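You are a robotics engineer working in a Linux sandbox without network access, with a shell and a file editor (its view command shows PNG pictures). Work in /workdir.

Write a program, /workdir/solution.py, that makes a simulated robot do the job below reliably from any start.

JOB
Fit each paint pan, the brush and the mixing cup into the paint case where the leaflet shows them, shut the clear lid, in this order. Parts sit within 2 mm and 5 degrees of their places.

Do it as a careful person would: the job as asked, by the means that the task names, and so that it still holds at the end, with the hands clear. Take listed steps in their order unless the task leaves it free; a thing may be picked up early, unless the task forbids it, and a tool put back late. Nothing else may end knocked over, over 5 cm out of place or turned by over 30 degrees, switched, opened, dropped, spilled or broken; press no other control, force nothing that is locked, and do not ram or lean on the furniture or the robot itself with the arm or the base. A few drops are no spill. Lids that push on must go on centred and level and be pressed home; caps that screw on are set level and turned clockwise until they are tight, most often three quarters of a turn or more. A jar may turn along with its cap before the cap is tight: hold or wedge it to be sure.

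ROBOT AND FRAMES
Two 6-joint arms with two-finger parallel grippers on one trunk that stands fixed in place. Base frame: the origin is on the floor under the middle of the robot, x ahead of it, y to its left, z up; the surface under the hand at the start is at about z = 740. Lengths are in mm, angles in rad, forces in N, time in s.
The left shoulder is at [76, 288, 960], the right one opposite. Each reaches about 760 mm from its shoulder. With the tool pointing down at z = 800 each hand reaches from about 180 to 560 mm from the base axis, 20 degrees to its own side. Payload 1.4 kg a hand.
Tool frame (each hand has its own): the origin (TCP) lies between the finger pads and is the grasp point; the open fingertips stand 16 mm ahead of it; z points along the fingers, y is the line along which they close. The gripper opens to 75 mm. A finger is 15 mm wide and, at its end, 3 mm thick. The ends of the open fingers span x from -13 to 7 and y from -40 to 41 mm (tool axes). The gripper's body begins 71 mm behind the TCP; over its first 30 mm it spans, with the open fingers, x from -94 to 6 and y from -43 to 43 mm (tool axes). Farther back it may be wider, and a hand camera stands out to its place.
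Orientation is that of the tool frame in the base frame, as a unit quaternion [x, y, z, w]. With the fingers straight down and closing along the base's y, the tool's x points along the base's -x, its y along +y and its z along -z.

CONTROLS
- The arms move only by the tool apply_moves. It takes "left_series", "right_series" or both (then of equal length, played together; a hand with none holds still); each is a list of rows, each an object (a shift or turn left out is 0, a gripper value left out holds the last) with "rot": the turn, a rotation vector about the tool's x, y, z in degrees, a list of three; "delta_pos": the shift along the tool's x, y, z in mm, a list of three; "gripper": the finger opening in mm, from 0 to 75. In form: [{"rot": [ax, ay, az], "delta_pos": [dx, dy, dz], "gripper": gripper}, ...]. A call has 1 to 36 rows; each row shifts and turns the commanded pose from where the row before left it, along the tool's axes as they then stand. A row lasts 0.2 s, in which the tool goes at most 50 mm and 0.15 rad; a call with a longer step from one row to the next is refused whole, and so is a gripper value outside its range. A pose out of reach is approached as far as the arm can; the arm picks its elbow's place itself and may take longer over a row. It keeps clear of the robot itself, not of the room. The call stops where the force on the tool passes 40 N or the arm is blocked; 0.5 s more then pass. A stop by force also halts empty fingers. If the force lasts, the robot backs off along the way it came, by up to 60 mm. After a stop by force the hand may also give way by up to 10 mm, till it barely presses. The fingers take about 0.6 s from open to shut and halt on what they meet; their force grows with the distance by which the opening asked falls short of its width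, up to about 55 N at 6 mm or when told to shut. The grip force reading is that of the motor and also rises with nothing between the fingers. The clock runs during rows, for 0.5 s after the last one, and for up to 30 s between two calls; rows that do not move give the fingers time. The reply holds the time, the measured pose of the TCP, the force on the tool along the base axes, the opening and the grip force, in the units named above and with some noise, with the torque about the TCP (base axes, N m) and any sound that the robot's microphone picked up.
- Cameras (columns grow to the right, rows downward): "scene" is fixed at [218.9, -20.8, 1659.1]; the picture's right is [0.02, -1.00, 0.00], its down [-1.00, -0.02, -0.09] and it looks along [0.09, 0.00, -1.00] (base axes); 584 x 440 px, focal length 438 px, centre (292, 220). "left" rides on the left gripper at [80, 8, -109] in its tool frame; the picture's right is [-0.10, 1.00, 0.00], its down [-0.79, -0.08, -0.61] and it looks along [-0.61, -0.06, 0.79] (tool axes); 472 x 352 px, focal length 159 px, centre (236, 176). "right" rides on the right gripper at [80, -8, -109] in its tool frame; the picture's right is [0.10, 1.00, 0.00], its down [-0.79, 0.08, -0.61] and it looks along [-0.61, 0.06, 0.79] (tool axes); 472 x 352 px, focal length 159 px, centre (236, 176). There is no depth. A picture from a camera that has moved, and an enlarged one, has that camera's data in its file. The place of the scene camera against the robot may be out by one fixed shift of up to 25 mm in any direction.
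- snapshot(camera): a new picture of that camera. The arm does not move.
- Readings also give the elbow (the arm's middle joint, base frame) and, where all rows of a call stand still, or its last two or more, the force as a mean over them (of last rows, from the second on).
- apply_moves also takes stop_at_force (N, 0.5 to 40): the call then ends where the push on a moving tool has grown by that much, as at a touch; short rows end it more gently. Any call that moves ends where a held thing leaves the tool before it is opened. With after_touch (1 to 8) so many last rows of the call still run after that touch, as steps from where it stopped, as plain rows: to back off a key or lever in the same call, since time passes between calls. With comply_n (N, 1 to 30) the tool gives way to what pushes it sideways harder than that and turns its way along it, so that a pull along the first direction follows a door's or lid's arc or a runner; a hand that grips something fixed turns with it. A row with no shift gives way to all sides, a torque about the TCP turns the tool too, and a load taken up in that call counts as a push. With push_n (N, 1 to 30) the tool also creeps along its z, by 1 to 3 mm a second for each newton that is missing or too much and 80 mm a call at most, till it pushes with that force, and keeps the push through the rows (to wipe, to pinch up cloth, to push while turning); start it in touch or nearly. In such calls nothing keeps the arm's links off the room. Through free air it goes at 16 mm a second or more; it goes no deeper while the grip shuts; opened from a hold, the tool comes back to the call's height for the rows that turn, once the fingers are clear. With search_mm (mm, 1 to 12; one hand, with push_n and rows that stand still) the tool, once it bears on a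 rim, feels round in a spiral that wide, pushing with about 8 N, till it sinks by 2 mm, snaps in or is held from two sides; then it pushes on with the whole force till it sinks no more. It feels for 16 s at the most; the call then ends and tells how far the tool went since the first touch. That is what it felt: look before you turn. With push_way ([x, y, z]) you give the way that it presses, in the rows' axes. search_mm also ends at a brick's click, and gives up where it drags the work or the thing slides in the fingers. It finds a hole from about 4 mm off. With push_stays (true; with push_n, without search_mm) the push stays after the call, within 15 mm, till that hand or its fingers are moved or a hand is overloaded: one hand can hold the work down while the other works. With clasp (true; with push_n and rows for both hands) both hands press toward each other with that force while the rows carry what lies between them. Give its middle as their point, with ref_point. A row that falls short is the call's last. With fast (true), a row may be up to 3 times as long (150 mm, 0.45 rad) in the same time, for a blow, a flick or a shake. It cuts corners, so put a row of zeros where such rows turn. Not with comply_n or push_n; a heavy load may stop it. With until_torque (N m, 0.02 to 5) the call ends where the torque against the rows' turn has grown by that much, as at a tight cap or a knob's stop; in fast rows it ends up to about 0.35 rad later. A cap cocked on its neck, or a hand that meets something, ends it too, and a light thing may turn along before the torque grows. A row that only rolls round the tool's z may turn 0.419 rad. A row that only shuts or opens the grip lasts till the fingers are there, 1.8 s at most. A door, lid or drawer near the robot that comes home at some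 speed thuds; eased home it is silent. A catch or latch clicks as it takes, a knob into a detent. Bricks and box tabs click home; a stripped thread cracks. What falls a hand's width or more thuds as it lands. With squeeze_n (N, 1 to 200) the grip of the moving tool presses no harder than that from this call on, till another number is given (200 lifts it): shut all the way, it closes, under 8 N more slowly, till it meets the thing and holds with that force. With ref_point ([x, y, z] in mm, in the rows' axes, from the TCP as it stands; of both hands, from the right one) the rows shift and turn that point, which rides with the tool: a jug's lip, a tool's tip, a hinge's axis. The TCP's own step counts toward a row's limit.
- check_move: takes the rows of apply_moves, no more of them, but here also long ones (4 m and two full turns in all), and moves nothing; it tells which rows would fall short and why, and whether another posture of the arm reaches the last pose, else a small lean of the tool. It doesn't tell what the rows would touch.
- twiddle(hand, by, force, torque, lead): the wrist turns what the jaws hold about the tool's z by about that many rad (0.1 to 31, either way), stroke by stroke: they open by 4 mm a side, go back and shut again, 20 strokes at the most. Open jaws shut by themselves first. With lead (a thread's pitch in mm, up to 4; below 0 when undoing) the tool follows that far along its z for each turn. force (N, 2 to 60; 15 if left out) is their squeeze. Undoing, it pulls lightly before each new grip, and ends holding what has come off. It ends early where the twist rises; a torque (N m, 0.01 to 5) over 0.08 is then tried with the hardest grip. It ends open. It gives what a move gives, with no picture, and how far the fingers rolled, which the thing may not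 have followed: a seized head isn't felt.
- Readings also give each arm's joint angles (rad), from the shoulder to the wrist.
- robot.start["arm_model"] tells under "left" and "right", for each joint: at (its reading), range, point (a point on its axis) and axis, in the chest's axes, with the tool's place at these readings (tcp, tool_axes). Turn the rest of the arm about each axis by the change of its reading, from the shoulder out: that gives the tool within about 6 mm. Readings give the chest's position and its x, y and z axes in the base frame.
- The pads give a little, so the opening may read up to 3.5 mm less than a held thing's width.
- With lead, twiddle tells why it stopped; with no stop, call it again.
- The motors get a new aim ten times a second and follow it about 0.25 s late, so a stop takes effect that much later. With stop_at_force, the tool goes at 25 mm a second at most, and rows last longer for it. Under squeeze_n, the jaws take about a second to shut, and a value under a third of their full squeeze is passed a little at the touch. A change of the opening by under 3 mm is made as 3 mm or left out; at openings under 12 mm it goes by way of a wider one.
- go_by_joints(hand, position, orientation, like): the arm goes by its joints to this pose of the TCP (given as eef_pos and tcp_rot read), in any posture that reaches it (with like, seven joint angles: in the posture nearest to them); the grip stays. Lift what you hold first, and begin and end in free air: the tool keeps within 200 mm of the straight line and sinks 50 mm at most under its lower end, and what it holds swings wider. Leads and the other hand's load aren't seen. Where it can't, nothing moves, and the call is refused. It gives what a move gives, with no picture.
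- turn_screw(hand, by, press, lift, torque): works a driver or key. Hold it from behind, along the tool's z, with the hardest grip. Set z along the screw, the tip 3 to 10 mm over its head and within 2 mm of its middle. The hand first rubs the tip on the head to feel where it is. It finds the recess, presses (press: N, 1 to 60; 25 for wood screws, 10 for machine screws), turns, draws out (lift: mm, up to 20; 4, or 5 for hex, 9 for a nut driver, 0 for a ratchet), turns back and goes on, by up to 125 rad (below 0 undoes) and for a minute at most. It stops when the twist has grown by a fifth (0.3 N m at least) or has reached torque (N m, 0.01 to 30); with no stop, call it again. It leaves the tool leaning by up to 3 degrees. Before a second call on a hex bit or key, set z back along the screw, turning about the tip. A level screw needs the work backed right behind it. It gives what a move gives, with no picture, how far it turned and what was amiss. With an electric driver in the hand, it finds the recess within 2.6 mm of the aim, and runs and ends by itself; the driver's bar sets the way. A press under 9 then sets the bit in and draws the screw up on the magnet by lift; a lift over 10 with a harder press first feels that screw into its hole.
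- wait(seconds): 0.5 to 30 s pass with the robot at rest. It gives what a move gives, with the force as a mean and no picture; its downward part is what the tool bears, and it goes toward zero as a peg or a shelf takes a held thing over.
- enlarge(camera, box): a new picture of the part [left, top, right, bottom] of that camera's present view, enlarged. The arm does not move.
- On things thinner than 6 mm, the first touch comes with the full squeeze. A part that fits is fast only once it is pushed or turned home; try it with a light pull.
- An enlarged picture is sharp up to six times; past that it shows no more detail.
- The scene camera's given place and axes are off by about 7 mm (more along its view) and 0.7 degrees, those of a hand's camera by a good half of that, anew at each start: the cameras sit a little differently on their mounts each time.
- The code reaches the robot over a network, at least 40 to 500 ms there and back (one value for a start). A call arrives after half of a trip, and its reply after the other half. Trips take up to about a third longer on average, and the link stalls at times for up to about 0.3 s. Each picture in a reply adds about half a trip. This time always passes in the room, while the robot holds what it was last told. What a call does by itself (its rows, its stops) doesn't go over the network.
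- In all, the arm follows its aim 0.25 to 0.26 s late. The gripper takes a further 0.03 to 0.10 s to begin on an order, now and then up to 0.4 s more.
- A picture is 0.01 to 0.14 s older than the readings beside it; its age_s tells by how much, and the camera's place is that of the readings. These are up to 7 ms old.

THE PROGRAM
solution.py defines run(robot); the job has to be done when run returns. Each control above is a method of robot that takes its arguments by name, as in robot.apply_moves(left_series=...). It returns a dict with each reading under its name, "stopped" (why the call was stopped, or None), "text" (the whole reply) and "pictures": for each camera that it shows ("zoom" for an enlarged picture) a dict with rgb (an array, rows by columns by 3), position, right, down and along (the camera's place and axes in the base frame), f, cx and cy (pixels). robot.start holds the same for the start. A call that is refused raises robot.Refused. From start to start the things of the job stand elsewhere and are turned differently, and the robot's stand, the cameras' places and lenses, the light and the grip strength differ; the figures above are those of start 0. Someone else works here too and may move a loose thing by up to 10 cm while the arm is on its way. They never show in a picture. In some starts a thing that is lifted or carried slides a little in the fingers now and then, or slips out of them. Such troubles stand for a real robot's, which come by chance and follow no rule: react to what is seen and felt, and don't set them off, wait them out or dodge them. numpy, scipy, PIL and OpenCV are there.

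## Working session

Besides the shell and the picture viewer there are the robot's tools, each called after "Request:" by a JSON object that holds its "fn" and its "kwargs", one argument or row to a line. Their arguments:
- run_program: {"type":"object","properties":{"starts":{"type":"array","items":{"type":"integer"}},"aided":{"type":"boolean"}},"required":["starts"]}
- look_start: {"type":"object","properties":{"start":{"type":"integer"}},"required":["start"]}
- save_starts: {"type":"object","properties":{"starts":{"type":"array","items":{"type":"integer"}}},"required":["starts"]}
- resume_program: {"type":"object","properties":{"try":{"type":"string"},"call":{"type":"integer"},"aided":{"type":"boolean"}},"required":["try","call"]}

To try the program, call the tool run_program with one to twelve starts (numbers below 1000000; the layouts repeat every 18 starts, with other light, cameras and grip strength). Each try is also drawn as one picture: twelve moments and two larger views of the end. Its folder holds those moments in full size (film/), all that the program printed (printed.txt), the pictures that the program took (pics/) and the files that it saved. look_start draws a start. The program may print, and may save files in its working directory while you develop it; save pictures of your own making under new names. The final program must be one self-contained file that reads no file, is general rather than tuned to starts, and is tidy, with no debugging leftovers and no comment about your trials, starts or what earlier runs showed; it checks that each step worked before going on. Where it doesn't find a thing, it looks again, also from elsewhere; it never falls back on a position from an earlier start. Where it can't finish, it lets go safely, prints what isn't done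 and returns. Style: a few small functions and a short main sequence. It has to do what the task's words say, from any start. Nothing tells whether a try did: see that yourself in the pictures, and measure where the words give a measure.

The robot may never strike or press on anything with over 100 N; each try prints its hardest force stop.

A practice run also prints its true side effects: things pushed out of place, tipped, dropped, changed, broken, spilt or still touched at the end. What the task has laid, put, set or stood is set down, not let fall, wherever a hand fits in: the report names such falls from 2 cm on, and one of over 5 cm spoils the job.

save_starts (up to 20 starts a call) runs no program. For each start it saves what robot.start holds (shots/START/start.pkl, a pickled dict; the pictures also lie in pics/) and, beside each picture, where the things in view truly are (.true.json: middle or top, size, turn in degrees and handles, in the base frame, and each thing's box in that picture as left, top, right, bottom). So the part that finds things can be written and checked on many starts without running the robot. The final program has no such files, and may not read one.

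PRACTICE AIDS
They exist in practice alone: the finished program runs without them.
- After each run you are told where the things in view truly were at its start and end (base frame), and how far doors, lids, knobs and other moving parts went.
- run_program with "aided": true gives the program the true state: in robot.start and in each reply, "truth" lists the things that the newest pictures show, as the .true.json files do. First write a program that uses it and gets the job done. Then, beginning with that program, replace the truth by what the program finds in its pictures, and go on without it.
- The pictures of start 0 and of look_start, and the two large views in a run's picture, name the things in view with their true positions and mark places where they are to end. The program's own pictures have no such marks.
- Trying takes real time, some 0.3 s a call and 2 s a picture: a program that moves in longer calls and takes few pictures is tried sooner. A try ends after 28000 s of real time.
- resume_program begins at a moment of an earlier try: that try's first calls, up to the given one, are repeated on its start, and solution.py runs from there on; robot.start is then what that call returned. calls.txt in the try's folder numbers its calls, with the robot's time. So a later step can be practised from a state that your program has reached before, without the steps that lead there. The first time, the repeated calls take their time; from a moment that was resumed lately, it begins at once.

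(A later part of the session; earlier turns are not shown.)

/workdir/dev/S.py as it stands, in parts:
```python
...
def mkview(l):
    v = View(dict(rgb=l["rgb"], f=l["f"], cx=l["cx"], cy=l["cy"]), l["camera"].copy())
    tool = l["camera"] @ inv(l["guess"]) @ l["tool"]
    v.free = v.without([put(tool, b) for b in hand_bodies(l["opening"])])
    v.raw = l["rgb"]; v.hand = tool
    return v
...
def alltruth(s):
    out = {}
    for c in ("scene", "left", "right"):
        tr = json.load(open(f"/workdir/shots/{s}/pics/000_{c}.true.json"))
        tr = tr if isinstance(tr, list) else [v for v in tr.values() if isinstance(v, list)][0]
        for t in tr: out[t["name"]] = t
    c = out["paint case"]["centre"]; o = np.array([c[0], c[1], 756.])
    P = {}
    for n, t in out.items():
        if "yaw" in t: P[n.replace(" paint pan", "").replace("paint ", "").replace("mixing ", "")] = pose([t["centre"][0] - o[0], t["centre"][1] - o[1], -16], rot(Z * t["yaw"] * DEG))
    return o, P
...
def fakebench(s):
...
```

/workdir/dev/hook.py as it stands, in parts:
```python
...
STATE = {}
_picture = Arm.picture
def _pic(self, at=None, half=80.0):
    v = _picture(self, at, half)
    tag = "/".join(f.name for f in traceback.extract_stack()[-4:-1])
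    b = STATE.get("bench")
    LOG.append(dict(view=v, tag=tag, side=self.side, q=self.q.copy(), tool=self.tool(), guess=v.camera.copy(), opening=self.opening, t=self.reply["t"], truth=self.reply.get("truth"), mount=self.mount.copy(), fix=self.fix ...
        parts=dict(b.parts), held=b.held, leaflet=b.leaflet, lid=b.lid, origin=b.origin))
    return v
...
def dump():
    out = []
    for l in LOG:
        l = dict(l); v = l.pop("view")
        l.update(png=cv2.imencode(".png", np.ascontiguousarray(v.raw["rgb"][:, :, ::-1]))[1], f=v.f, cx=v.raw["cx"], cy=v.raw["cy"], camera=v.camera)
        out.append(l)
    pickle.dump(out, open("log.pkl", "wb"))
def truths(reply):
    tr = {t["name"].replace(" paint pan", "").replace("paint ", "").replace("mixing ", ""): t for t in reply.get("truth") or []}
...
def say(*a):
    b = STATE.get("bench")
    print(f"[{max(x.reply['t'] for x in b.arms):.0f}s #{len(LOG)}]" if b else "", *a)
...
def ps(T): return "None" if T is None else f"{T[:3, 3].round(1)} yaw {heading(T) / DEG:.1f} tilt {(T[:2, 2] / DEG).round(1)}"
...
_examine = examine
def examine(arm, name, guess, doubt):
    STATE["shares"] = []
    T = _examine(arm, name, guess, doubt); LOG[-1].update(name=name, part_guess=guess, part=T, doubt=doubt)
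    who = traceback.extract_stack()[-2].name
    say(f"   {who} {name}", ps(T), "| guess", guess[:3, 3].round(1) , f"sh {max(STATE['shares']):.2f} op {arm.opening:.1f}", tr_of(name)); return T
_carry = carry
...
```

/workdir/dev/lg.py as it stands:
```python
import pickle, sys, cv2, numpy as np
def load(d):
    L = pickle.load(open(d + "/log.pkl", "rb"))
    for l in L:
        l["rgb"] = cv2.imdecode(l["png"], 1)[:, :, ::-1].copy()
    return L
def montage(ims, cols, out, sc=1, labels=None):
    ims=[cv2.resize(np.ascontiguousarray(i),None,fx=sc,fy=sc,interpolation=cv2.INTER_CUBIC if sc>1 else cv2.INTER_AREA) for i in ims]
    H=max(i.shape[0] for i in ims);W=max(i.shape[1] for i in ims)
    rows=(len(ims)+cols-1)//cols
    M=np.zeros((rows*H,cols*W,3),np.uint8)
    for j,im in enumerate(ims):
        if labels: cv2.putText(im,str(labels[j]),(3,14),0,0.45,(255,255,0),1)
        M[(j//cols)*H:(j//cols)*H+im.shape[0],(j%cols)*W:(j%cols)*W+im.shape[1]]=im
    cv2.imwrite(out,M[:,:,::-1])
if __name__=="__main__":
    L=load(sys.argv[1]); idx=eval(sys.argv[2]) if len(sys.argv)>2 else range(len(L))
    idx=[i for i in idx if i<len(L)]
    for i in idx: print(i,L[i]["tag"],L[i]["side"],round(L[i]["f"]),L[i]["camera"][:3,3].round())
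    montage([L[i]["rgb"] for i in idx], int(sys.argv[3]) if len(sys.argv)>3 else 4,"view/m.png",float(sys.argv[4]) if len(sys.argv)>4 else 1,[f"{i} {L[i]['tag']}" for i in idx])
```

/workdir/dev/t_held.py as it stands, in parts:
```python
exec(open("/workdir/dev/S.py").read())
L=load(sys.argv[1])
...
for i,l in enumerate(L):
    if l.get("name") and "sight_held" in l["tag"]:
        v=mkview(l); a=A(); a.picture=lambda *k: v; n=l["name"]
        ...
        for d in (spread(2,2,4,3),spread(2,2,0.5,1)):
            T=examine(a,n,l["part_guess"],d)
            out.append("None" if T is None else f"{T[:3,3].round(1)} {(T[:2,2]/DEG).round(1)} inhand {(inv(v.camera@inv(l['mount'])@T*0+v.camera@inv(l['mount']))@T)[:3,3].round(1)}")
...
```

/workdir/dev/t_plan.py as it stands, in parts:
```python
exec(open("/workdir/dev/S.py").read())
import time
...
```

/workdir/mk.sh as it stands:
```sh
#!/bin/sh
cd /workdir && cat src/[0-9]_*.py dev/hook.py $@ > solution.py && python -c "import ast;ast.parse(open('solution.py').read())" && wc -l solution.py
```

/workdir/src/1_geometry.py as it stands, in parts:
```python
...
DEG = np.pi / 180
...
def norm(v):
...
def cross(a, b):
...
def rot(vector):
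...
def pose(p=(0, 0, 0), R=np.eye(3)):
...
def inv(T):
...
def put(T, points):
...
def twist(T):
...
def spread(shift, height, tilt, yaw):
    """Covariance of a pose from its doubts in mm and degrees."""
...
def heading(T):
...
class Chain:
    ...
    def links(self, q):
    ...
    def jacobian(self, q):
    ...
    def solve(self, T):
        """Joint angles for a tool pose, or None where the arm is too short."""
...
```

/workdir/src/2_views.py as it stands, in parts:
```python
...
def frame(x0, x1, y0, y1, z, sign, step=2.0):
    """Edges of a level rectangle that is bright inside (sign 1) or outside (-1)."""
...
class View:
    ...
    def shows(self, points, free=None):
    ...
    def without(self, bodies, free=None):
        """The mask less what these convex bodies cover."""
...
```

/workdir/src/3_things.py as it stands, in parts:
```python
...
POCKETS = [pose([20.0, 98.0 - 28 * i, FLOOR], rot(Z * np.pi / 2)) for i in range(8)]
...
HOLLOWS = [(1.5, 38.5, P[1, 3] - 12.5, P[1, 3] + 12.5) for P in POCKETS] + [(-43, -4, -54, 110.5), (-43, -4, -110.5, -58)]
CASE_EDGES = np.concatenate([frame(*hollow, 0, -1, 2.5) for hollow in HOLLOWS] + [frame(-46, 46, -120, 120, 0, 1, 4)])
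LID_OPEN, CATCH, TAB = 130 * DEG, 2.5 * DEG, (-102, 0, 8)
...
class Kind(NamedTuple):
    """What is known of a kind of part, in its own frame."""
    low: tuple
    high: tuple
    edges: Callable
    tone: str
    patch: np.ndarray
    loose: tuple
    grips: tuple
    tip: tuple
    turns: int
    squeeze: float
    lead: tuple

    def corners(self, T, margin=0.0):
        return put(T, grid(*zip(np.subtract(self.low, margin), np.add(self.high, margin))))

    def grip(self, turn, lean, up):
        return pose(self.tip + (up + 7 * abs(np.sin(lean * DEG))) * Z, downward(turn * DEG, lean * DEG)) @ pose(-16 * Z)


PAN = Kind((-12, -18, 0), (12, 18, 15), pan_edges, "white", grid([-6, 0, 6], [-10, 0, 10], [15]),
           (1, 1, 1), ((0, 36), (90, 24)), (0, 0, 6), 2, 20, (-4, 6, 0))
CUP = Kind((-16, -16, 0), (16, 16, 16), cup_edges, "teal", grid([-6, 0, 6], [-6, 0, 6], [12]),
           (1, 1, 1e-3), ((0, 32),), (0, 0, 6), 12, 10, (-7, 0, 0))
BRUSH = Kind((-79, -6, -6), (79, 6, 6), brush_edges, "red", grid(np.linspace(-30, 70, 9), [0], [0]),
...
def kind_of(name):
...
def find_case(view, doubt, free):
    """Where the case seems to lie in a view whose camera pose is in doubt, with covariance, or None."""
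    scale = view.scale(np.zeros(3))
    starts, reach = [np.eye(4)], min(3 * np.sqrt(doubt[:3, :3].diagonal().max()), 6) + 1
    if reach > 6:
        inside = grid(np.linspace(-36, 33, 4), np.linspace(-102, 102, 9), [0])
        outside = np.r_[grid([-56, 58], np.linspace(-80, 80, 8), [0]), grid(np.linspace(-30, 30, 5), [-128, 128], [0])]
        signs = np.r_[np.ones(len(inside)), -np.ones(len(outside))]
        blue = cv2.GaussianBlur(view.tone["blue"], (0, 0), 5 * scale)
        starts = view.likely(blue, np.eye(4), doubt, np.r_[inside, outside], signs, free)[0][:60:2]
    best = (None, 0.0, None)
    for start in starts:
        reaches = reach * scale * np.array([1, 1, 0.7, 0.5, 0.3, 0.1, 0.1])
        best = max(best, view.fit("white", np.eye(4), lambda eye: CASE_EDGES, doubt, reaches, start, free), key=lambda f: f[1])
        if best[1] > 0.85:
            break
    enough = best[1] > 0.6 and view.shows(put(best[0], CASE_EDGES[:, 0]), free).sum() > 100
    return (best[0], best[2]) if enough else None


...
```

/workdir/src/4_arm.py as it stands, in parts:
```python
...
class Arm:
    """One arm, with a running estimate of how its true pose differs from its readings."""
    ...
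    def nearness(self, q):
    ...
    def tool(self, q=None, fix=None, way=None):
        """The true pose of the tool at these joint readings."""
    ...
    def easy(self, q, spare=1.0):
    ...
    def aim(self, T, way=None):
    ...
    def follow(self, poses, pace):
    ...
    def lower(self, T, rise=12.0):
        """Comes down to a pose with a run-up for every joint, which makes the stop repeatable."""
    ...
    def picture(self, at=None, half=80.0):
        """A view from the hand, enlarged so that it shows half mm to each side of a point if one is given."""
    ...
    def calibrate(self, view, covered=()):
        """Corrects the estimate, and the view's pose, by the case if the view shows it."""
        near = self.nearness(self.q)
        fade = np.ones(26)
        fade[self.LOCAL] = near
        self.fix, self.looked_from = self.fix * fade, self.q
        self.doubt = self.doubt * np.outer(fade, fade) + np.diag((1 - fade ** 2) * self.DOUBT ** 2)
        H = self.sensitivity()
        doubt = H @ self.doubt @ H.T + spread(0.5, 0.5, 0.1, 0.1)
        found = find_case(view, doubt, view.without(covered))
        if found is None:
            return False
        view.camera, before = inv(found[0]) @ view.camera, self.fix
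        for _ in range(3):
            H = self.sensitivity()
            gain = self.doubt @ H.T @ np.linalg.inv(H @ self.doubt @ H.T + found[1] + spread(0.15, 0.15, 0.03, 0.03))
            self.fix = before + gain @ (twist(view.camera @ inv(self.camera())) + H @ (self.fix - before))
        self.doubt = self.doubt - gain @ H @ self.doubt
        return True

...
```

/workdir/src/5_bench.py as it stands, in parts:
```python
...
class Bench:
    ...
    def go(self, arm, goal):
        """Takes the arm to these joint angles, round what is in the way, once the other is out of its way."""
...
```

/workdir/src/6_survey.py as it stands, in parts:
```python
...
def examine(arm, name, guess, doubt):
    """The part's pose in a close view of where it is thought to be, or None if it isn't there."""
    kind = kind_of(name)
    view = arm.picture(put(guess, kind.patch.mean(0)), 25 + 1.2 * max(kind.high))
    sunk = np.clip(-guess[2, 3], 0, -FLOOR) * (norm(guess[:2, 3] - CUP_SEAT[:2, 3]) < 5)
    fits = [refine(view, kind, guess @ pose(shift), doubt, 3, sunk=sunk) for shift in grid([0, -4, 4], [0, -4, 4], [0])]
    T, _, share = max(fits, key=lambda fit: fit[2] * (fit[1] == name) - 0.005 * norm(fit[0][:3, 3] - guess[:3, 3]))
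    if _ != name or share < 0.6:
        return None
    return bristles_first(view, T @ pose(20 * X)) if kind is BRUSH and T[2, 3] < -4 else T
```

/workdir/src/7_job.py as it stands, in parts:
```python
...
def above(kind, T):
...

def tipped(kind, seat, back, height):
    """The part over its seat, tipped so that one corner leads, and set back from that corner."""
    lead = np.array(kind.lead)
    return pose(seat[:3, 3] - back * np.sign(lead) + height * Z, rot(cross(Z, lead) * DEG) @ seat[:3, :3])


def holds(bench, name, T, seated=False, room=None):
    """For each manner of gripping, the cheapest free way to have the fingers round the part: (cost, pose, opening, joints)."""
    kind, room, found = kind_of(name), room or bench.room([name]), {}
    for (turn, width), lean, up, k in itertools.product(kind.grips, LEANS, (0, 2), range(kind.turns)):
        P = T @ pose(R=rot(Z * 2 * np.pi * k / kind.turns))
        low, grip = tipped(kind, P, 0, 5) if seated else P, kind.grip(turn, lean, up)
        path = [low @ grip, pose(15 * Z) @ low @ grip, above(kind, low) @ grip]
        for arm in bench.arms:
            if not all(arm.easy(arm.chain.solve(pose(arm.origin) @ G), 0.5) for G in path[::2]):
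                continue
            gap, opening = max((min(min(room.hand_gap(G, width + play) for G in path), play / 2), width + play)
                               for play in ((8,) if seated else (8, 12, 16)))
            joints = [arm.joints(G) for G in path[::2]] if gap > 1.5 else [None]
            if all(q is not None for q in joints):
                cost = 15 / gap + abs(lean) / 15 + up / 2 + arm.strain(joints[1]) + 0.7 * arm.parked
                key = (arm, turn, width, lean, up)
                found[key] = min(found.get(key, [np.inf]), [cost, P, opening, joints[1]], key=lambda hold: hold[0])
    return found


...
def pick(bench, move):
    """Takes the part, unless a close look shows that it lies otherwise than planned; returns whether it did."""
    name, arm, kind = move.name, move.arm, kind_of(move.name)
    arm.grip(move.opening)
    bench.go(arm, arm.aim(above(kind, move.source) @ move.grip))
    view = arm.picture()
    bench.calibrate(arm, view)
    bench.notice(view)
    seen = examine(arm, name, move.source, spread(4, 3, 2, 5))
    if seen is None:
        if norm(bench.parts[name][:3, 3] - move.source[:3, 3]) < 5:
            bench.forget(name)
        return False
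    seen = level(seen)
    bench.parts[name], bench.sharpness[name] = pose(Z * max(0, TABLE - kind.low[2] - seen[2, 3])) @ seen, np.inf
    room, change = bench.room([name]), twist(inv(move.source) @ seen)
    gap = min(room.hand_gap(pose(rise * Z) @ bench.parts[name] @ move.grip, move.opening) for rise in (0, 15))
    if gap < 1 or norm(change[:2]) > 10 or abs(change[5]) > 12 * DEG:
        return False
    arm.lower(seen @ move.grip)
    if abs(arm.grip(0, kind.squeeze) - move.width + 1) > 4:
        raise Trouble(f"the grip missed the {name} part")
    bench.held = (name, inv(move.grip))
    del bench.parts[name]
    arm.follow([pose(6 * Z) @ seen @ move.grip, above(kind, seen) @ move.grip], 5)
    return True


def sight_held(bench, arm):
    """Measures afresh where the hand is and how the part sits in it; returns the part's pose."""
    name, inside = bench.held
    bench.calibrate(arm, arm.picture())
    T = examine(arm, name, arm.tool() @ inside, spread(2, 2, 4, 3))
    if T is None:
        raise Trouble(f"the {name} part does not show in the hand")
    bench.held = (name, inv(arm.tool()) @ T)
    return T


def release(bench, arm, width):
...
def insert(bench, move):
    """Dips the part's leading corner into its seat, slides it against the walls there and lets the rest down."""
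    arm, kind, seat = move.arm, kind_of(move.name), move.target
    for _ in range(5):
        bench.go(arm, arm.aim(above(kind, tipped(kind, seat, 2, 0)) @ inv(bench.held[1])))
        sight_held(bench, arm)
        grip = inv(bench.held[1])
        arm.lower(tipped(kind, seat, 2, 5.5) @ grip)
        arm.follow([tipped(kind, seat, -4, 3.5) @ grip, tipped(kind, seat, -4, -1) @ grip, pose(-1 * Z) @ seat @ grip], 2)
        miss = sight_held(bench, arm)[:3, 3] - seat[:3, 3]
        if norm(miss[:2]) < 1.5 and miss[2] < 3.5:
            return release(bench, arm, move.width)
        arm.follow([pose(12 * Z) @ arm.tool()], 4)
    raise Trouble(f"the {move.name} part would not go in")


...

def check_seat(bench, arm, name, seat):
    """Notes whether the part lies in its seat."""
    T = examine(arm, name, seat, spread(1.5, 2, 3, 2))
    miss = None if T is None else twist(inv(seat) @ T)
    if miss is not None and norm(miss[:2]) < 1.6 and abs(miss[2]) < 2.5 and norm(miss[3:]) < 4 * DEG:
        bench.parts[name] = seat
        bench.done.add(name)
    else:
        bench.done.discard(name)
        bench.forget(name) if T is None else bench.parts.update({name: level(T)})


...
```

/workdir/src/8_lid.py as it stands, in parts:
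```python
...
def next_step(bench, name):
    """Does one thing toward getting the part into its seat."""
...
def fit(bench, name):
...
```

View /workdir/view/m.png

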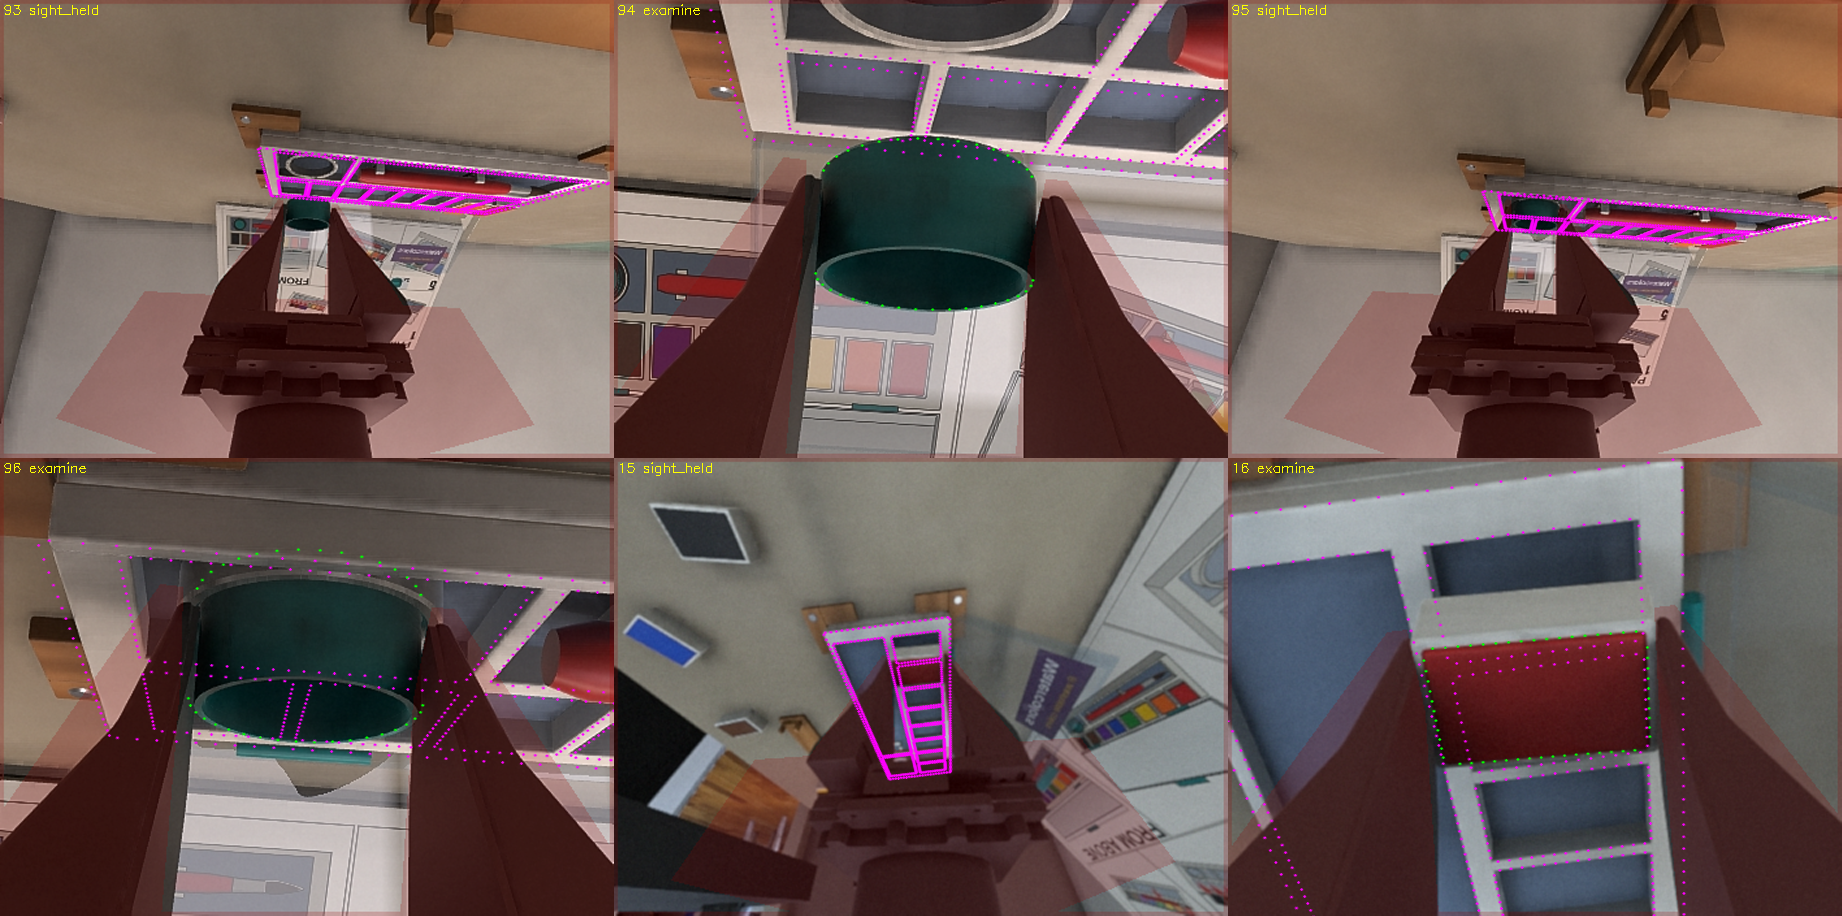

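```bash
cd /workdir && cat > dev/t_close.py <<'EOF'
exec(open("/workdir/dev/S.py").read())
L=load(sys.argv[1])
class A: pass
def tr(l,name):
    T={t["name"].replace(" paint pan","").replace("paint ","").replace("mixing ",""):t for t in l["truth"] or []}
    return T.get(name)
for i,l in enumerate(L):
    if l.get("name") and ("sight_held" in l["tag"] or "check_seat" in l["tag"]):
        v=mkview(l); a=A(); a.picture=lambda *k: v; n=l["name"]
        cov=[kind_of(k).corners(T,1.0) for k,T in l["parts"].items() if norm(T[:2,3])<220]+[kind_of(n).corners(l["part_guess"],4.0)]
        f=find_case(v,spread(1.6,1.6,0.5,0.5),v.without(cov))
        T0=examine(a,n,l["part_guess"],spread(2,2,4,3))
        if f is None: print(i+1,n,"no case", v.shows(CASE_EDGES[:,0],v.without(cov)).sum()); continue
        T=None if T0 is None else inv(f[0])@T0
        print(i+1,n,v.shows(CASE_EDGES[:,0],v.without(cov)).sum(),"shift",(put(inv(f[0]),l["part_guess"][:3,3])-l["part_guess"][:3,3]).round(1),(twist(f[0])[3:]/DEG).round(1),"|",None if T is None else (T0[:3,3].round(1),T[:3,3].round(1),(T[:2,2]/DEG).round(1),round(heading(T)/DEG,1)))
EOF
python dev/t_close.py runs/014_start10 | sed 's/array//g; s/np.float64//g'
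```

```text
16 red 136 shift [ 0.   0.1 -0.1] [ 0.1 -0.3 -0.1] | (([19.1, 97.8, 17.8]), ([19.2, 97.8, 17.6]), ([-3.3,  4.3]), (-90.6))
18 red no case 89
20 red no case 92
24 orange 104 shift [0.3 0.5 0.4] [-0.1 -0.2  0.1] | (([21.6, 71.8, 18.8]), ([21.9, 72.3, 19.2]), ([-4.8,  4.6]), (-90.8))
26 orange no case 81
28 orange 136 shift [-0.1  0.9  0.2] [-0.1 -0.2  0. ] | (([19.7, 65.1, 18.2]), ([19.6, 66. , 18.4]), ([-2.8,  5.7]), (-91.2))
30 orange no case 87
32 orange 133 shift [0.3 0.7 0.2] [-0.1 -0.1  0.2] | (([20.3, 64.8, 18.4]), ([20.6, 65.5, 18.6]), ([-3. ,  5.7]), (-90.9))
34 orange no case 73
36 orange no case 74
40 yellow 192 shift [ 0.2  0.7 -0.1] [ 0.2 -0.4  0.1] | (([20.5, 39.3, 22.4]), ([20.7, 40. , 22.3]), ([-3.2,  5.5]), (-91.0))
42 yellow 128 shift [-0.   0.2 -0.1] [ 0.3 -0.4 -0.1] | (([19.8, 42.5, -2.4]), ([19.8, 42.7, -2.6]), ([ 0.2, -0. ]), (-89.9))
44 yellow 223 shift [ 0.5  0.5 -0.1] [ 0.2 -0.4 -0.1] | (([21.4, 37.5, 21. ]), ([21.9, 38. , 21. ]), ([-3.3, 10.7]), (-91.1))
46 yellow 114 shift [ 0.   0.2 -0.1] [ 0.3 -0.3 -0.1] | (([22.2, 42.7,  1.1]), ([22.2, 42.9,  1. ]), ([-1.3, -4.3]), (-89.3))
48 yellow 222 shift [ 0.5  0.3 -0.1] [ 0.3 -0.3  0. ] | (([21.5, 36.7, 20.3]), ([22. , 37.1, 20.2]), ([-3.8, 10.9]), (-90.7))
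50 yellow 111 shift [-0.   0.4 -0.3] [ 0.4 -0.3 -0.1] | (([21.3, 41.2,  1.6]), ([21.3, 41.6,  1.3]), ([-1.2, -3.3]), (-89.1))
52 yellow 221 shift [ 0.2  0.3 -0.1] [ 0.3 -0.3  0. ] | (([22.8, 38.2, 18.3]), ([23. , 38.4, 18.1]), ([-4.2,  7. ]), (-90.3))
54 yellow 140 shift [-0.   0.4 -0.2] [ 0.2 -0.3 -0.1] | (([22.2, 41.2,  1.1]), ([22.2, 41.6,  0.9]), ([-0.5,  0.2]), (-89.9))
56 yellow 218 shift [ 0.2  0.5 -0.2] [ 0.1 -0.3  0. ] | (([21.3, 37.3, 16.8]), ([21.5, 37.8, 16.7]), ([-4.6,  8. ]), (-89.9))
58 yellow 146 shift [-0.1  0.4 -0.2] [ 0.3 -0.3 -0.1] | (([20.5, 37.3,  0.6]), ([20.4, 37.7,  0.4]), ([-0.3,  2.9]), (-89.3))
63 yellow 118 shift [ 0.2  0.4 -0.1] [ 0.1 -0.3  0.1] | (([24.7, 38.8, 26.3]), ([25. , 39.2, 26.2]), ([-4.7,  5. ]), (-91.1))
65 yellow no case 69
67 yellow 144 shift [ 0.1  0.2 -0.1] [ 0.1 -0.4 -0. ] | (([23. , 39. , 22.6]), ([23.1, 39.2, 22.5]), ([-3.9,  4.4]), (-90.6))
69 yellow no case 73
71 yellow 143 shift [ 0.5 -0.  -0.3] [ 0.2 -0.3 -0.1] | (([19.7, 37.9, 18.9]), ([20.1, 37.9, 18.6]), ([-3.9,  5.7]), (-89.7))
73 yellow no case 89
75 yellow 148 shift [ 0.3  0.4 -0.3] [ 0.2 -0.4 -0.1] | (([22. , 36.7, 20.1]), ([22.3, 37.1, 19.8]), ([-4. ,  5.6]), (-90.4))
77 yellow no case 85
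79 yellow 141 shift [-0.3  0.6  0.1] [ 0.1 -0.3 -0.1] | (([22.7, 38.2, 21.5]), ([22.5, 38.8, 21.6]), ([-3.6,  4.3]), (-90.1))
81 yellow no case 74
86 brush 334 shift [-0.  -0.1 -0.5] [ 0.1 -0.2 -0.1] | (([-29. ,  25.8,  23.3]), ([-29. ,  25.7,  22.8]), ([1.3, 0.4]), (-89.9))
88 brush 285 shift [ 0.1 -0.1 -0.1] [ 0.  -0.2 -0.2] | (([-23.1,  28. ,  -0.4]), ([-23. ,  27.9,  -0.5]), ([0.2, 1.1]), (-89.8))
90 brush 364 shift [-0.   0.1  0.1] [-0.  -0.2 -0.1] | (([-23. ,  28.3,   0.6]), ([-23. ,  28.3,   0.7]), ([0.2, 0.5]), (-90.3))
94 cup no case 35
96 cup no case 45
98 cup no case 35
100 cup no case 45
102 cup no case 40
104 cup no case 45
106 cup no case 38
108 cup no case 48
110 cup no case 37
112 cup no case 45
117 cup 126 shift [ 1.1 -0.7 -0.5] [-0.3  0.4 -0.2] | (([-17.9, -86.1,  18.5]), ([-16.9, -86.8,  18. ]), ([-5.7, -0. ]), (0.6))
119 cup no case 85
121 cup 124 shift [ 1.5 -0.  -0.9] [-0.6  0.5 -0.5] | (([-21.3, -87.2,  18.6]), ([-19.8, -87.2,  17.8]), ([-7.2,  0.1]), (0.3))
123 cup no case 84
125 cup 131 shift [ 2.1 -0.3 -1. ] [-0.3  0.3 -0.6] | None
```

```bash
cd /workdir && python - <<'EOF'
import re
def sub(f, a, b, n=1):
    s = open(f).read(); assert a in s, (f, a); open(f, "w").write(s.replace(a, b) if n == 0 else s.replace(a, b, n))
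sub("src/3_things.py", "(0, 0, 6), 2, 20, (-4, 6, 0))", "(0, 0, 6), 2, 20, (-18, 12, 0))")
sub("src/3_things.py", "(0, 0, 6), 12, 10, (-7, 0, 0))", "(0, 0, 6), 12, 10, (-16, 0, 0))")
sub("src/3_things.py", "    lead: tuple\n", "    corner: tuple\n")
sub("src/3_things.py", "[frame(*hollow, 0, -1, 2.5) for hollow in HOLLOWS] + [frame(-46, 46, -120, 120, 0, 1, 4)]", "[frame(*hollow, 0, -1, 2.5) for hollow in HOLLOWS] + [frame(-46, 46, -120, 120, 0, 1, 4)]")
sub("src/3_things.py", ".sum() > 100\n", ".sum() > 70\n")
sub("src/4_arm.py", '''        near = self.nearness(self.q)
        fade = np.ones(26)
        fade[self.LOCAL] = near
''', '''        free, fade = view.without(covered), np.ones(26)
        if view.shows(CASE_EDGES[:, 0], free).sum() < 60:
            return False
        fade[self.LOCAL] = self.nearness(self.q)
''')
sub("src/4_arm.py", "found = find_case(view, doubt, view.without(covered))", "found = find_case(view, doubt, free)")
sub("src/6_survey.py", '''def examine(arm, name, guess, doubt):
    """The part's pose in a close view of where it is thought to be, or None if it isn't there."""
    kind = kind_of(name)
    view = arm.picture(put(guess, kind.patch.mean(0)), 25 + 1.2 * max(kind.high))
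''', '''def close_view(bench, arm, name, T):
    """An enlarged view of a part that is thought to have this pose."""
    view = arm.picture(put(T, kind_of(name).patch.mean(0) - 10 * Z), 45 + max(kind_of(name).high))
    bench.calibrate(arm, view)
    return view


def examine(view, name, guess, doubt):
    """The part's pose near where it is thought to be, or None if it isn't there."""
    kind = kind_of(name)
''')
sub("src/6_survey.py", '''    T, _, share = max(fits, key=lambda fit: fit[2] * (fit[1] == name) - 0.005 * norm(fit[0][:3, 3] - guess[:3, 3]))
    if _ != name or share < 0.6:''', '''    T, seen, share = max(fits, key=lambda fit: fit[2] * (fit[1] == name) - 0.005 * norm(fit[0][:3, 3] - guess[:3, 3]))
    if seen != name or share < 0.6:''')
sub("src/7_job.py", '''def tipped(kind, seat, back, height):
    """The part over its seat, tipped so that one corner leads, and set back from that corner."""
    lead = np.array(kind.lead)
    return pose(seat[:3, 3] - back * np.sign(lead) + height * Z, rot(cross(Z, lead) * DEG) @ seat[:3, :3])
''', '''def tipped(kind, seat, back, height, rise=4.2):
    """The part with its leading corner this far back from its place and above it, and its other corners higher by rise."""
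    corner = np.array(kind.corner)
    turn = rot(cross(Z, rise / 2 * corner / (corner ** 2 + 1)))
    return pose(seat[:3, 3] + corner - turn @ corner - back * np.sign(corner) + height * Z, turn @ seat[:3, :3])
''')
sub("src/7_job.py", '''        low, grip = tipped(kind, P, 0, 5) if seated else P, kind.grip(turn, lean, up)
        path = [low @ grip, pose(15 * Z) @ low @ grip, above(kind, low) @ grip]
''', '''        low, grip = tipped(kind, P, 0, 4) if seated else P, kind.grip(turn, lean, up)
        path = [pose(3 * seated * Z) @ P @ grip, low @ grip, above(kind, low) @ grip]
''')
sub("src/7_job.py", "cost = 15 / gap + abs(lean) / 15 + up / 2", "cost = 15 / gap + abs(lean) / 15 + seated * max(0, lean - 20) / 6 + up / 2")
sub("src/7_job.py", "seen = examine(arm, name, move.source, spread(4, 3, 2, 5))", "seen = examine(close_view(bench, arm, name, move.source), name, move.source, spread(4, 3, 2, 5))")
sub("src/7_job.py", '''    T = examine(arm, name, arm.tool() @ inside, spread(2, 2, 4, 3))
''', '''    view = close_view(bench, arm, name, arm.tool() @ inside)
    T = examine(view, name, arm.tool() @ inside, spread(2, 2, 4, 3))
''')
sub("src/7_job.py", "T = examine(arm, name, seat, spread(1.5, 2, 3, 2))", "T = examine(close_view(bench, arm, name, seat), name, seat, spread(1.5, 2, 3, 2))")
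sub("src/7_job.py", '''        bench.go(arm, arm.aim(above(kind, tipped(kind, seat, 2, 0)) @ inv(bench.held[1])))
        sight_held(bench, arm)
        grip = inv(bench.held[1])
        arm.lower(tipped(kind, seat, 2, 5.5) @ grip)
        arm.follow([tipped(kind, seat, -4, 3.5) @ grip, tipped(kind, seat, -4, -1) @ grip, pose(-1 * Z) @ seat @ grip], 2)
        miss = sight_held(bench, arm)[:3, 3] - seat[:3, 3]
        if norm(miss[:2]) < 1.5 and miss[2] < 3.5:
            return release(bench, arm, move.width)
        arm.follow([pose(12 * Z) @ arm.tool()], 4)
''', '''        bench.go(arm, arm.aim(above(kind, tipped(kind, seat, 3, 0)) @ inv(bench.held[1])))
        sight_held(bench, arm)
        grip = inv(bench.held[1])
        arm.lower(tipped(kind, seat, 3, 4) @ grip)
        for step in ((-7, 4), (-7, 2.5, 0), (0, -1.5, 0)):
            arm.follow([tipped(kind, seat, *step) @ grip], 2.5)
        miss = sight_held(bench, arm)[:3, 3] - seat[:3, 3]
        if norm(miss[:2]) < 1.5 and miss[2] < 4.5:
            return release(bench, arm, move.width)
        arm.follow([pose(20 * Z) @ arm.tool()], 4)
''')
sub("dev/hook.py", '''def examine(arm, name, guess, doubt):
    STATE["shares"] = []
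    T = _examine(arm, name, guess, doubt);''', '''def examine(view, name, guess, doubt):
    STATE["shares"] = []; arm = STATE["arm"]
    T = _examine(view, name, guess, doubt);''')
sub("dev/hook.py", "    v = _picture(self, at, half)\n", "    v = _picture(self, at, half); STATE['arm'] = self\n")
sub("dev/hook.py", '''    pickle.dump(out, open("log.pkl", "wb"))
''', '''    pickle.dump(out, open("log.pkl", "wb")); pickle.dump(SENDS, open("sends.pkl", "wb"))
SENDS = []
_travel = Arm.travel
def _tv(self, legs, learn=0.0, **o):
    q0, lag0 = self.q.copy(), {k: v.copy() for k, v in self.lag.items()}
    _travel(self, legs, learn, **o)
    tags = [f.name for f in traceback.extract_stack()[-4:-1]]; r = self.reply; b = STATE["bench"]
    SENDS.append(dict(side=self.side, tag="/".join(tags), q0=q0, goal=legs[-1][0], q=self.q.copy(), cmd=self.chain.solve(self.command), way=self.way.copy(), lag=lag0, t=r["t"],
                      W=np.r_[r[self.side + "_wrist_force"], r[self.side + "_torque"]], J=self.chain.jacobian(self.q), want=self.tool(legs[-1][0]), got=self.tool(), held=b.held))
    if STATE.get("steps") and ("insert" in tags[-2:] and tags[-1] != "drive" or "pick" in tags[-2:] and tags[-1] == "lower"):
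        I = b.held[1] if b.held else np.eye(4)
        say("      ", tags[-1], "want", (self.tool(legs[-1][0]) @ I)[:3, 3].round(1), "got", ps(self.tool() @ I) if b.held else self.tool()[:3, 3].round(1), "F", r[self.side + "_wrist_force"])
Arm.travel = _tv
''')
EOF
cat > dev/e8.py <<'EOF'
STATE["steps"] = True
def fill_case(bench):
    for name in list(bench.seats)[:4] + ["cup"]:
        for k in range(2):
            try:
                if name not in bench.done: next_step(bench, name)
            except Trouble as t: say("TROUBLE", t)
def shut_lid(bench): pass
EOF
./mk.sh dev/e8.py && timeout 550 python dev/t_plan.py "[10,17,3]" 2>&1 | cut -c1-400
```

```text
1447 solution.py
10 8s lid left [ 0.59  0.   -0.81] [ 0.77  0.   -0.64] | cup:r w32 o48 l36 g8
17 110s lid left [ 0.57 -0.21 -0.79] [ 0.75 -0.21 -0.63] | red:r w36 o52 l36 g6 STAGE[   0. -180.] | red:l w36 o52 l42 g8 | yellow:l w36 o52 l36 g8 | green:l w36 o52 l42 g8 | blue:l w36 o52 l42 g8 | FAIL no free spot for the purple part | FAIL no free spot for the brown part | FAIL no free spot for the black part | cup:r w32 o48 l42 g8
3 11s lid left [ 0.41  0.   -0.91] [ 0.77  0.   -0.64] | red:r w36 o52 l42 g6 STAGE[-90.  60.] | purple:r w36 o52 l30 g8 | brush:r w12 o28 l0 g5 STAGE[ -90. -150.]
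```

```bash
cd /workdir && cat > dev/t_far.py <<'EOF'
exec(open("/workdir/dev/S.py").read())
b=fakebench(int(sys.argv[1])); print(b.origin, b.arms[0].chain.range)
c=b.arms[0].chain
print([norm(c.point[i+1]-c.point[i]) for i in range(5)], norm(c.tool[:3,3]-c.wrist))
for i in (0,3,5,6,7):
  for arm in b.arms:
    for k in (0,1):
      out=[]
      for lean in (0,12,22,30,36,42,48):
        P=POCKETS[i]@pose(R=rot(Z*np.pi*k)); G=P@PAN.grip(0,lean,2)
        q=arm.chain.solve(pose(arm.origin)@G)
        if q is None: out.append(f"{lean}:-"); continue
        m=np.minimum(q-arm.chain.range[:,0],arm.chain.range[:,1]-q)
        sv=np.degrees(np.arccos(np.clip(np.dot(*[(lambda v:v/norm(v))(put(arm.chain.links(q)[j],arm.chain.point[j+1])-put(arm.chain.links(q)[j],arm.chain.point[j])) for j in (1,2)]),-1,1)))
        out.append(f"{lean}:{'ok' if arm.easy(q) else 'NO'} j{m.argmin()}={m.min():.2f} el{q[2]:.2f}/{sv:.0f}")
      print(i,arm.side[0],k," ".join(out))
EOF
python dev/t_far.py 17
```

```text
[565. 100. 756.] [[-2.58  3.02]
 [-1.54  2.06]
 [ 0.03  3.05]
 [-1.54  1.54]
 [ 0.03  3.11]
 [-2.06  2.06]]
[45.52296123935698, 264.00511358683934, 252.13643132240924, 83.9615983649669, 52.965271640953475] 172.03694579141862
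0 l 0 0:NO j3=0.24 el0.52/16 12:- 22:- 30:- 36:- 42:- 48:-
0 l 1 0:- 12:- 22:NO j3=0.31 el0.56/18 30:ok j3=0.35 el0.63/22 36:ok j3=0.36 el0.65/24 42:ok j3=0.36 el0.65/23 48:ok j3=0.33 el0.62/22
0 r 0 0:- 12:- 22:- 30:- 36:- 42:- 48:-
0 r 1 0:- 12:- 22:- 30:- 36:- 42:- 48:-
3 l 0 0:- 12:- 22:- 30:- 36:- 42:- 48:-
3 l 1 0:- 12:- 22:- 30:NO j3=0.33 el0.41/10 36:ok j3=0.44 el0.59/20 42:ok j3=0.51 el0.68/25 48:ok j3=0.57 el0.74/29
3 r 0 0:- 12:- 22:- 30:- 36:- 42:- 48:-
3 r 1 0:- 12:- 22:- 30:- 36:- 42:- 48:-
5 l 0 0:- 12:- 22:- 30:- 36:- 42:- 48:-
5 l 1 0:- 12:- 22:- 30:- 36:- 42:NO j2=0.51 el0.54/17 48:ok j3=0.65 el0.69/25
5 r 0 0:- 12:- 22:- 30:- 36:- 42:- 48:-
5 r 1 0:- 12:- 22:- 30:- 36:- 42:- 48:-
6 l 0 0:- 12:- 22:- 30:- 36:- 42:- 48:-
6 l 1 0:- 12:- 22:- 30:- 36:- 42:NO j2=0.26 el0.29/3 48:ok j2=0.57 el0.60/21
6 r 0 0:- 12:- 22:- 30:- 36:- 42:- 48:-
6 r 1 0:- 12:- 22:- 30:- 36:- 42:- 48:-
7 l 0 0:- 12:- 22:- 30:- 36:- 42:- 48:-
7 l 1 0:- 12:- 22:- 30:- 36:- 42:- 48:NO j2=0.41 el0.45/12
7 r 0 0:- 12:- 22:- 30:- 36:- 42:- 48:NO j2=0.37 el0.41/10
7 r 1 0:- 12:- 22:- 30:- 36:- 42:- 48:-
```

Request:
{"fn": "run_program", "kwargs": {
  "starts": [10,2],
  "aided": true
}}

```text
start 10: the program ran to its end; ended at 730 s after 321 calls; force stops 0; side effects: none; picture: runs/015_start10/film.png
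truly, at the start (base frame, mm): red paint pan middle [370.0, -3.0, 747.0], turned -177.0 degrees; orange paint pan middle [483.0, 336.0, 747.0], turned -148.0 degrees; yellow paint pan middle [310.0, -103.0, 747.0], turned -5.0 degrees; green paint pan middle [282.0, 312.0, 747.0], turned -27.0 degrees; blue paint pan middle [305.0, 175.0, 747.0], turned -154.0 degrees; purple paint pan middle [406.0, -227.0, 747.0], turned 74.0 degrees; brown paint pan middle [290.0, 76.0, 747.0], turned 98.0 degrees; black paint pan middle [380.0, 231.0, 747.0], turned 81.0 degrees; paint brush middle [429.0, 378.0, 746.0], turned -55.0 degrees; mixing cup middle [566.0, -96.0, 748.0], turned -67.0 degrees; clear lid middle [551.0, 50.0, 787.0], turned to 130.0 degrees (shut 0.0, open 130.0); paint case middle [465.0, 50.0, 749.0], turned -90.0 degrees; leaflet middle [720.0, 42.0, 873.0], turned -93.0 degrees
truly, at the end (base frame, mm): red paint pan middle [485.0, 149.0, 756.0], turned 90.0 degrees; orange paint pan middle [485.0, 121.0, 756.0], turned 90.0 degrees; yellow paint pan middle [486.0, 93.0, 756.0], turned -90.0 degrees; green paint pan middle [486.0, 65.0, 756.0], turned -90.0 degrees; blue paint pan middle [305.0, 175.0, 747.0], turned -154.0 degrees; purple paint pan middle [406.0, -227.0, 747.0], turned 74.0 degrees; brown paint pan middle [290.0, 76.0, 747.0], turned 98.0 degrees; black paint pan middle [380.0, 231.0, 747.0], turned 81.0 degrees; paint brush middle [429.0, 378.0, 746.0], turned -55.0 degrees; mixing cup middle [563.0, -96.0, 748.0], turned -69.0 degrees; clear lid middle [551.0, 51.0, 787.0], turned to 130.0 degrees (shut 0.0, open 130.0)
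truly, parts that move: clear lid turns from 0 (shut) to 130 (open) degrees: 130 at the start, 130 to 130 on the way, 130 at the end
1, -2.8, 2.3]
[639s #103]        follow want [-23. -86.  -8.] got [-22.7 -83.8  -6. ] yaw 60.1 tilt [-0.6 -0.3] F [-7.8, -3.5, 3.5]
[639s #105]    sight_held cup [-25.1 -88.1  -4.6] yaw 60.2 tilt [-0.8 -2.1] | guess [-22.6 -83.9  -6. ] sh 0.82 op 31.1 true [-24. -85.  -6.] yaw -85.0 tilt 1.0
[641s #105]        follow want [-25.6 -88.4  14.1] got [-26.4 -89.4  11.4] yaw 60.2 tilt [-0.7 -1.9] F [0.1, 0.1, -3.9]
[643s #107]    sight_held cup [-21.2 -91.1  19.8] yaw 59.3 tilt [-6.3  4.4] | guess [-20.  -89.5  18.5] sh 0.84 op 31.1 true [-20. -86.  15.] yaw -86.0 tilt 7.0
[647s #107]        lower want [-20.1 -86.   -0.4] got [-20.  -86.9   1.1] yaw 60.1 tilt [-7.7  0.2] F [-1.1, -2.1, 5.9]
[649s #107]        follow want [-30.6 -86.3  -1.6] got [-25.1 -87.7   1.1] yaw 59.7 tilt [-8.6  0.2] F [6.0, 2.0, -3.7]
[653s #107]        follow want [-30.3 -83.5  -2.4] got [-23.8 -85.6   0.7] yaw 59.7 tilt [-1.8 -0.1] F [-6.6, -4.4, 5.5]
[654s #107]        follow want [-23. -86.  -8.] got [-21.7 -85.3  -2.1] yaw 60.2 tilt [-0.7 -0.4] F [-8.3, -5.0, 6.7]
[654s #109]    sight_held cup [-20.3 -82.6  -1.3] yaw 60.1 tilt [ -5.2 -10.5] | guess [-22.5 -85.2  -2.2] sh 0.69 op 31.4 true [-21. -83.  -4.] yaw -87.0 tilt 8.0
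[657s #109]        follow want [-20.8 -82.9  17.4] got [-20.1 -82.7  17.1] yaw 60.2 tilt [ -5.5 -10.8] F [0.7, 1.3, -5.5]
[660s #111]    sight_held cup None | guess [-21.2 -89.5  17.6] sh 0.91 op 31.2 true [-22. -88.  15.] yaw -88.0 tilt 7.0
[663s #111]   route 2 [array([  43., -155.,   45.]), array([ 101., -155.,   45.])] 0.5s
[679s #112] TROUBLE the cup part does not show in the hand
[679s #112] MOVE cup right w32 o48 lean 36 tip 10.1 [ 101. -146.  -13.] -> [-23. -86.  -6.]
[682s #114]   cal right False [-0.  0. -0.  0.  0.  0.]
[682s #114]    pick cup [ 101.9 -144.1  -16.6] yaw 78.0 tilt [0.1 0.7] | guess [ 101.1 -146.   -13.1] sh 1.00 op 48.2 true [ 101. -147.  -16.] yaw -69.0 tilt 0.0
[686s #114]        lower want [ 100.  -153.3    6.5] got [  98.5 -154.6    4.1] F [-0.1, -0.4, 3.0]
[691s #114]   route 3 [array([  89., -164.,   42.]), array([   0., -142.,   42.]), array([-28., -94.,  42.])] 0.4s
[702s #116]    sight_held cup None | guess [-18.7 -85.4  21.6] sh 0.90 op 31.1 true [-21. -85.  22.] yaw -87.0 tilt 8.0
[706s #116]   route 3 [array([  32., -155.,   56.]), array([  82., -165.,   56.]), array([  99., -155.,   43.])] 0.6s
[724s #117] TROUBLE the cup part does not show in the hand
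Done: all parts are in their places and the lid is shut.
[730s #117] end

start 2: the program ran to its end; ended at 81 s after 27 calls; force stops 0; side effects: none; picture: runs/015_start2/film.png
truly, at the start (base frame, mm): red paint pan middle [228.0, 178.0, 747.0], turned 28.0 degrees; orange paint pan middle [367.0, 303.0, 747.0], turned 79.0 degrees; yellow paint pan middle [508.0, -58.0, 747.0], turned -94.0 degrees; green paint pan middle [283.0, 266.0, 747.0], turned 55.0 degrees; blue paint pan middle [488.0, 371.0, 747.0], turned -43.0 degrees; purple paint pan middle [379.0, -191.0, 747.0], turned 147.0 degrees; brown paint pan middle [213.0, 8.0, 747.0], turned 60.0 degrees; black paint pan middle [354.0, 450.0, 747.0], turned -80.0 degrees; paint brush middle [231.0, 427.0, 746.0], turned 112.0 degrees; mixing cup middle [318.0, -161.0, 748.0], turned 64.0 degrees; clear lid middle [501.0, 100.0, 787.0], turned to 130.0 degrees (shut 0.0, open 130.0); paint case middle [415.0, 100.0, 749.0], turned -90.0 degrees; leaflet middle [684.0, 100.0, 873.0], turned -90.0 degrees
truly, at the end (base frame, mm): red paint pan middle [228.0, 178.0, 747.0], turned 28.0 degrees; orange paint pan middle [367.0, 303.0, 747.0], turned 79.0 degrees; yellow paint pan middle [508.0, -58.0, 747.0], turned -94.0 degrees; green paint pan middle [283.0, 266.0, 747.0], turned 55.0 degrees; blue paint pan middle [488.0, 371.0, 747.0], turned -43.0 degrees; purple paint pan middle [379.0, -191.0, 747.0], turned 147.0 degrees; brown paint pan middle [213.0, 8.0, 747.0], turned 60.0 degrees; black paint pan middle [354.0, 450.0, 747.0], turned -80.0 degrees; paint brush middle [231.0, 427.0, 746.0], turned 112.0 degrees; mixing cup middle [318.0, -161.0, 748.0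], turned 64.0 degrees; clear lid middle [501.0, 100.0, 787.0], turned to 130.0 degrees (shut 0.0, open 130.0); paint case middle [415.0, 100.0, 749.0], turned -90.0 degrees
truly, parts that move: clear lid turns from 0 (shut) to 130 (open) degrees: 130 at the start, 130 to 130 on the way, 130 at the end
[16s #3]   fingers left False [0. 0. 0.]
[24s #5]   fingers left False [0. 0. 0.]
[33s #7]   fingers left False [0. 0. 0.]
[40s #9]   fingers left False [0. 0. 0.]
[58s #11]   fingers left False [0. 0. 0.]
[63s #13]   fingers left False [0. 0. 0.]
[74s #15]   fingers left False [0. 0. 0.]
Gave up: the left camera could not be matched to the case. Not done: red, orange, yellow, green, blue, purple, brown, black, brush, cup, lid.
[81s #15] end
```

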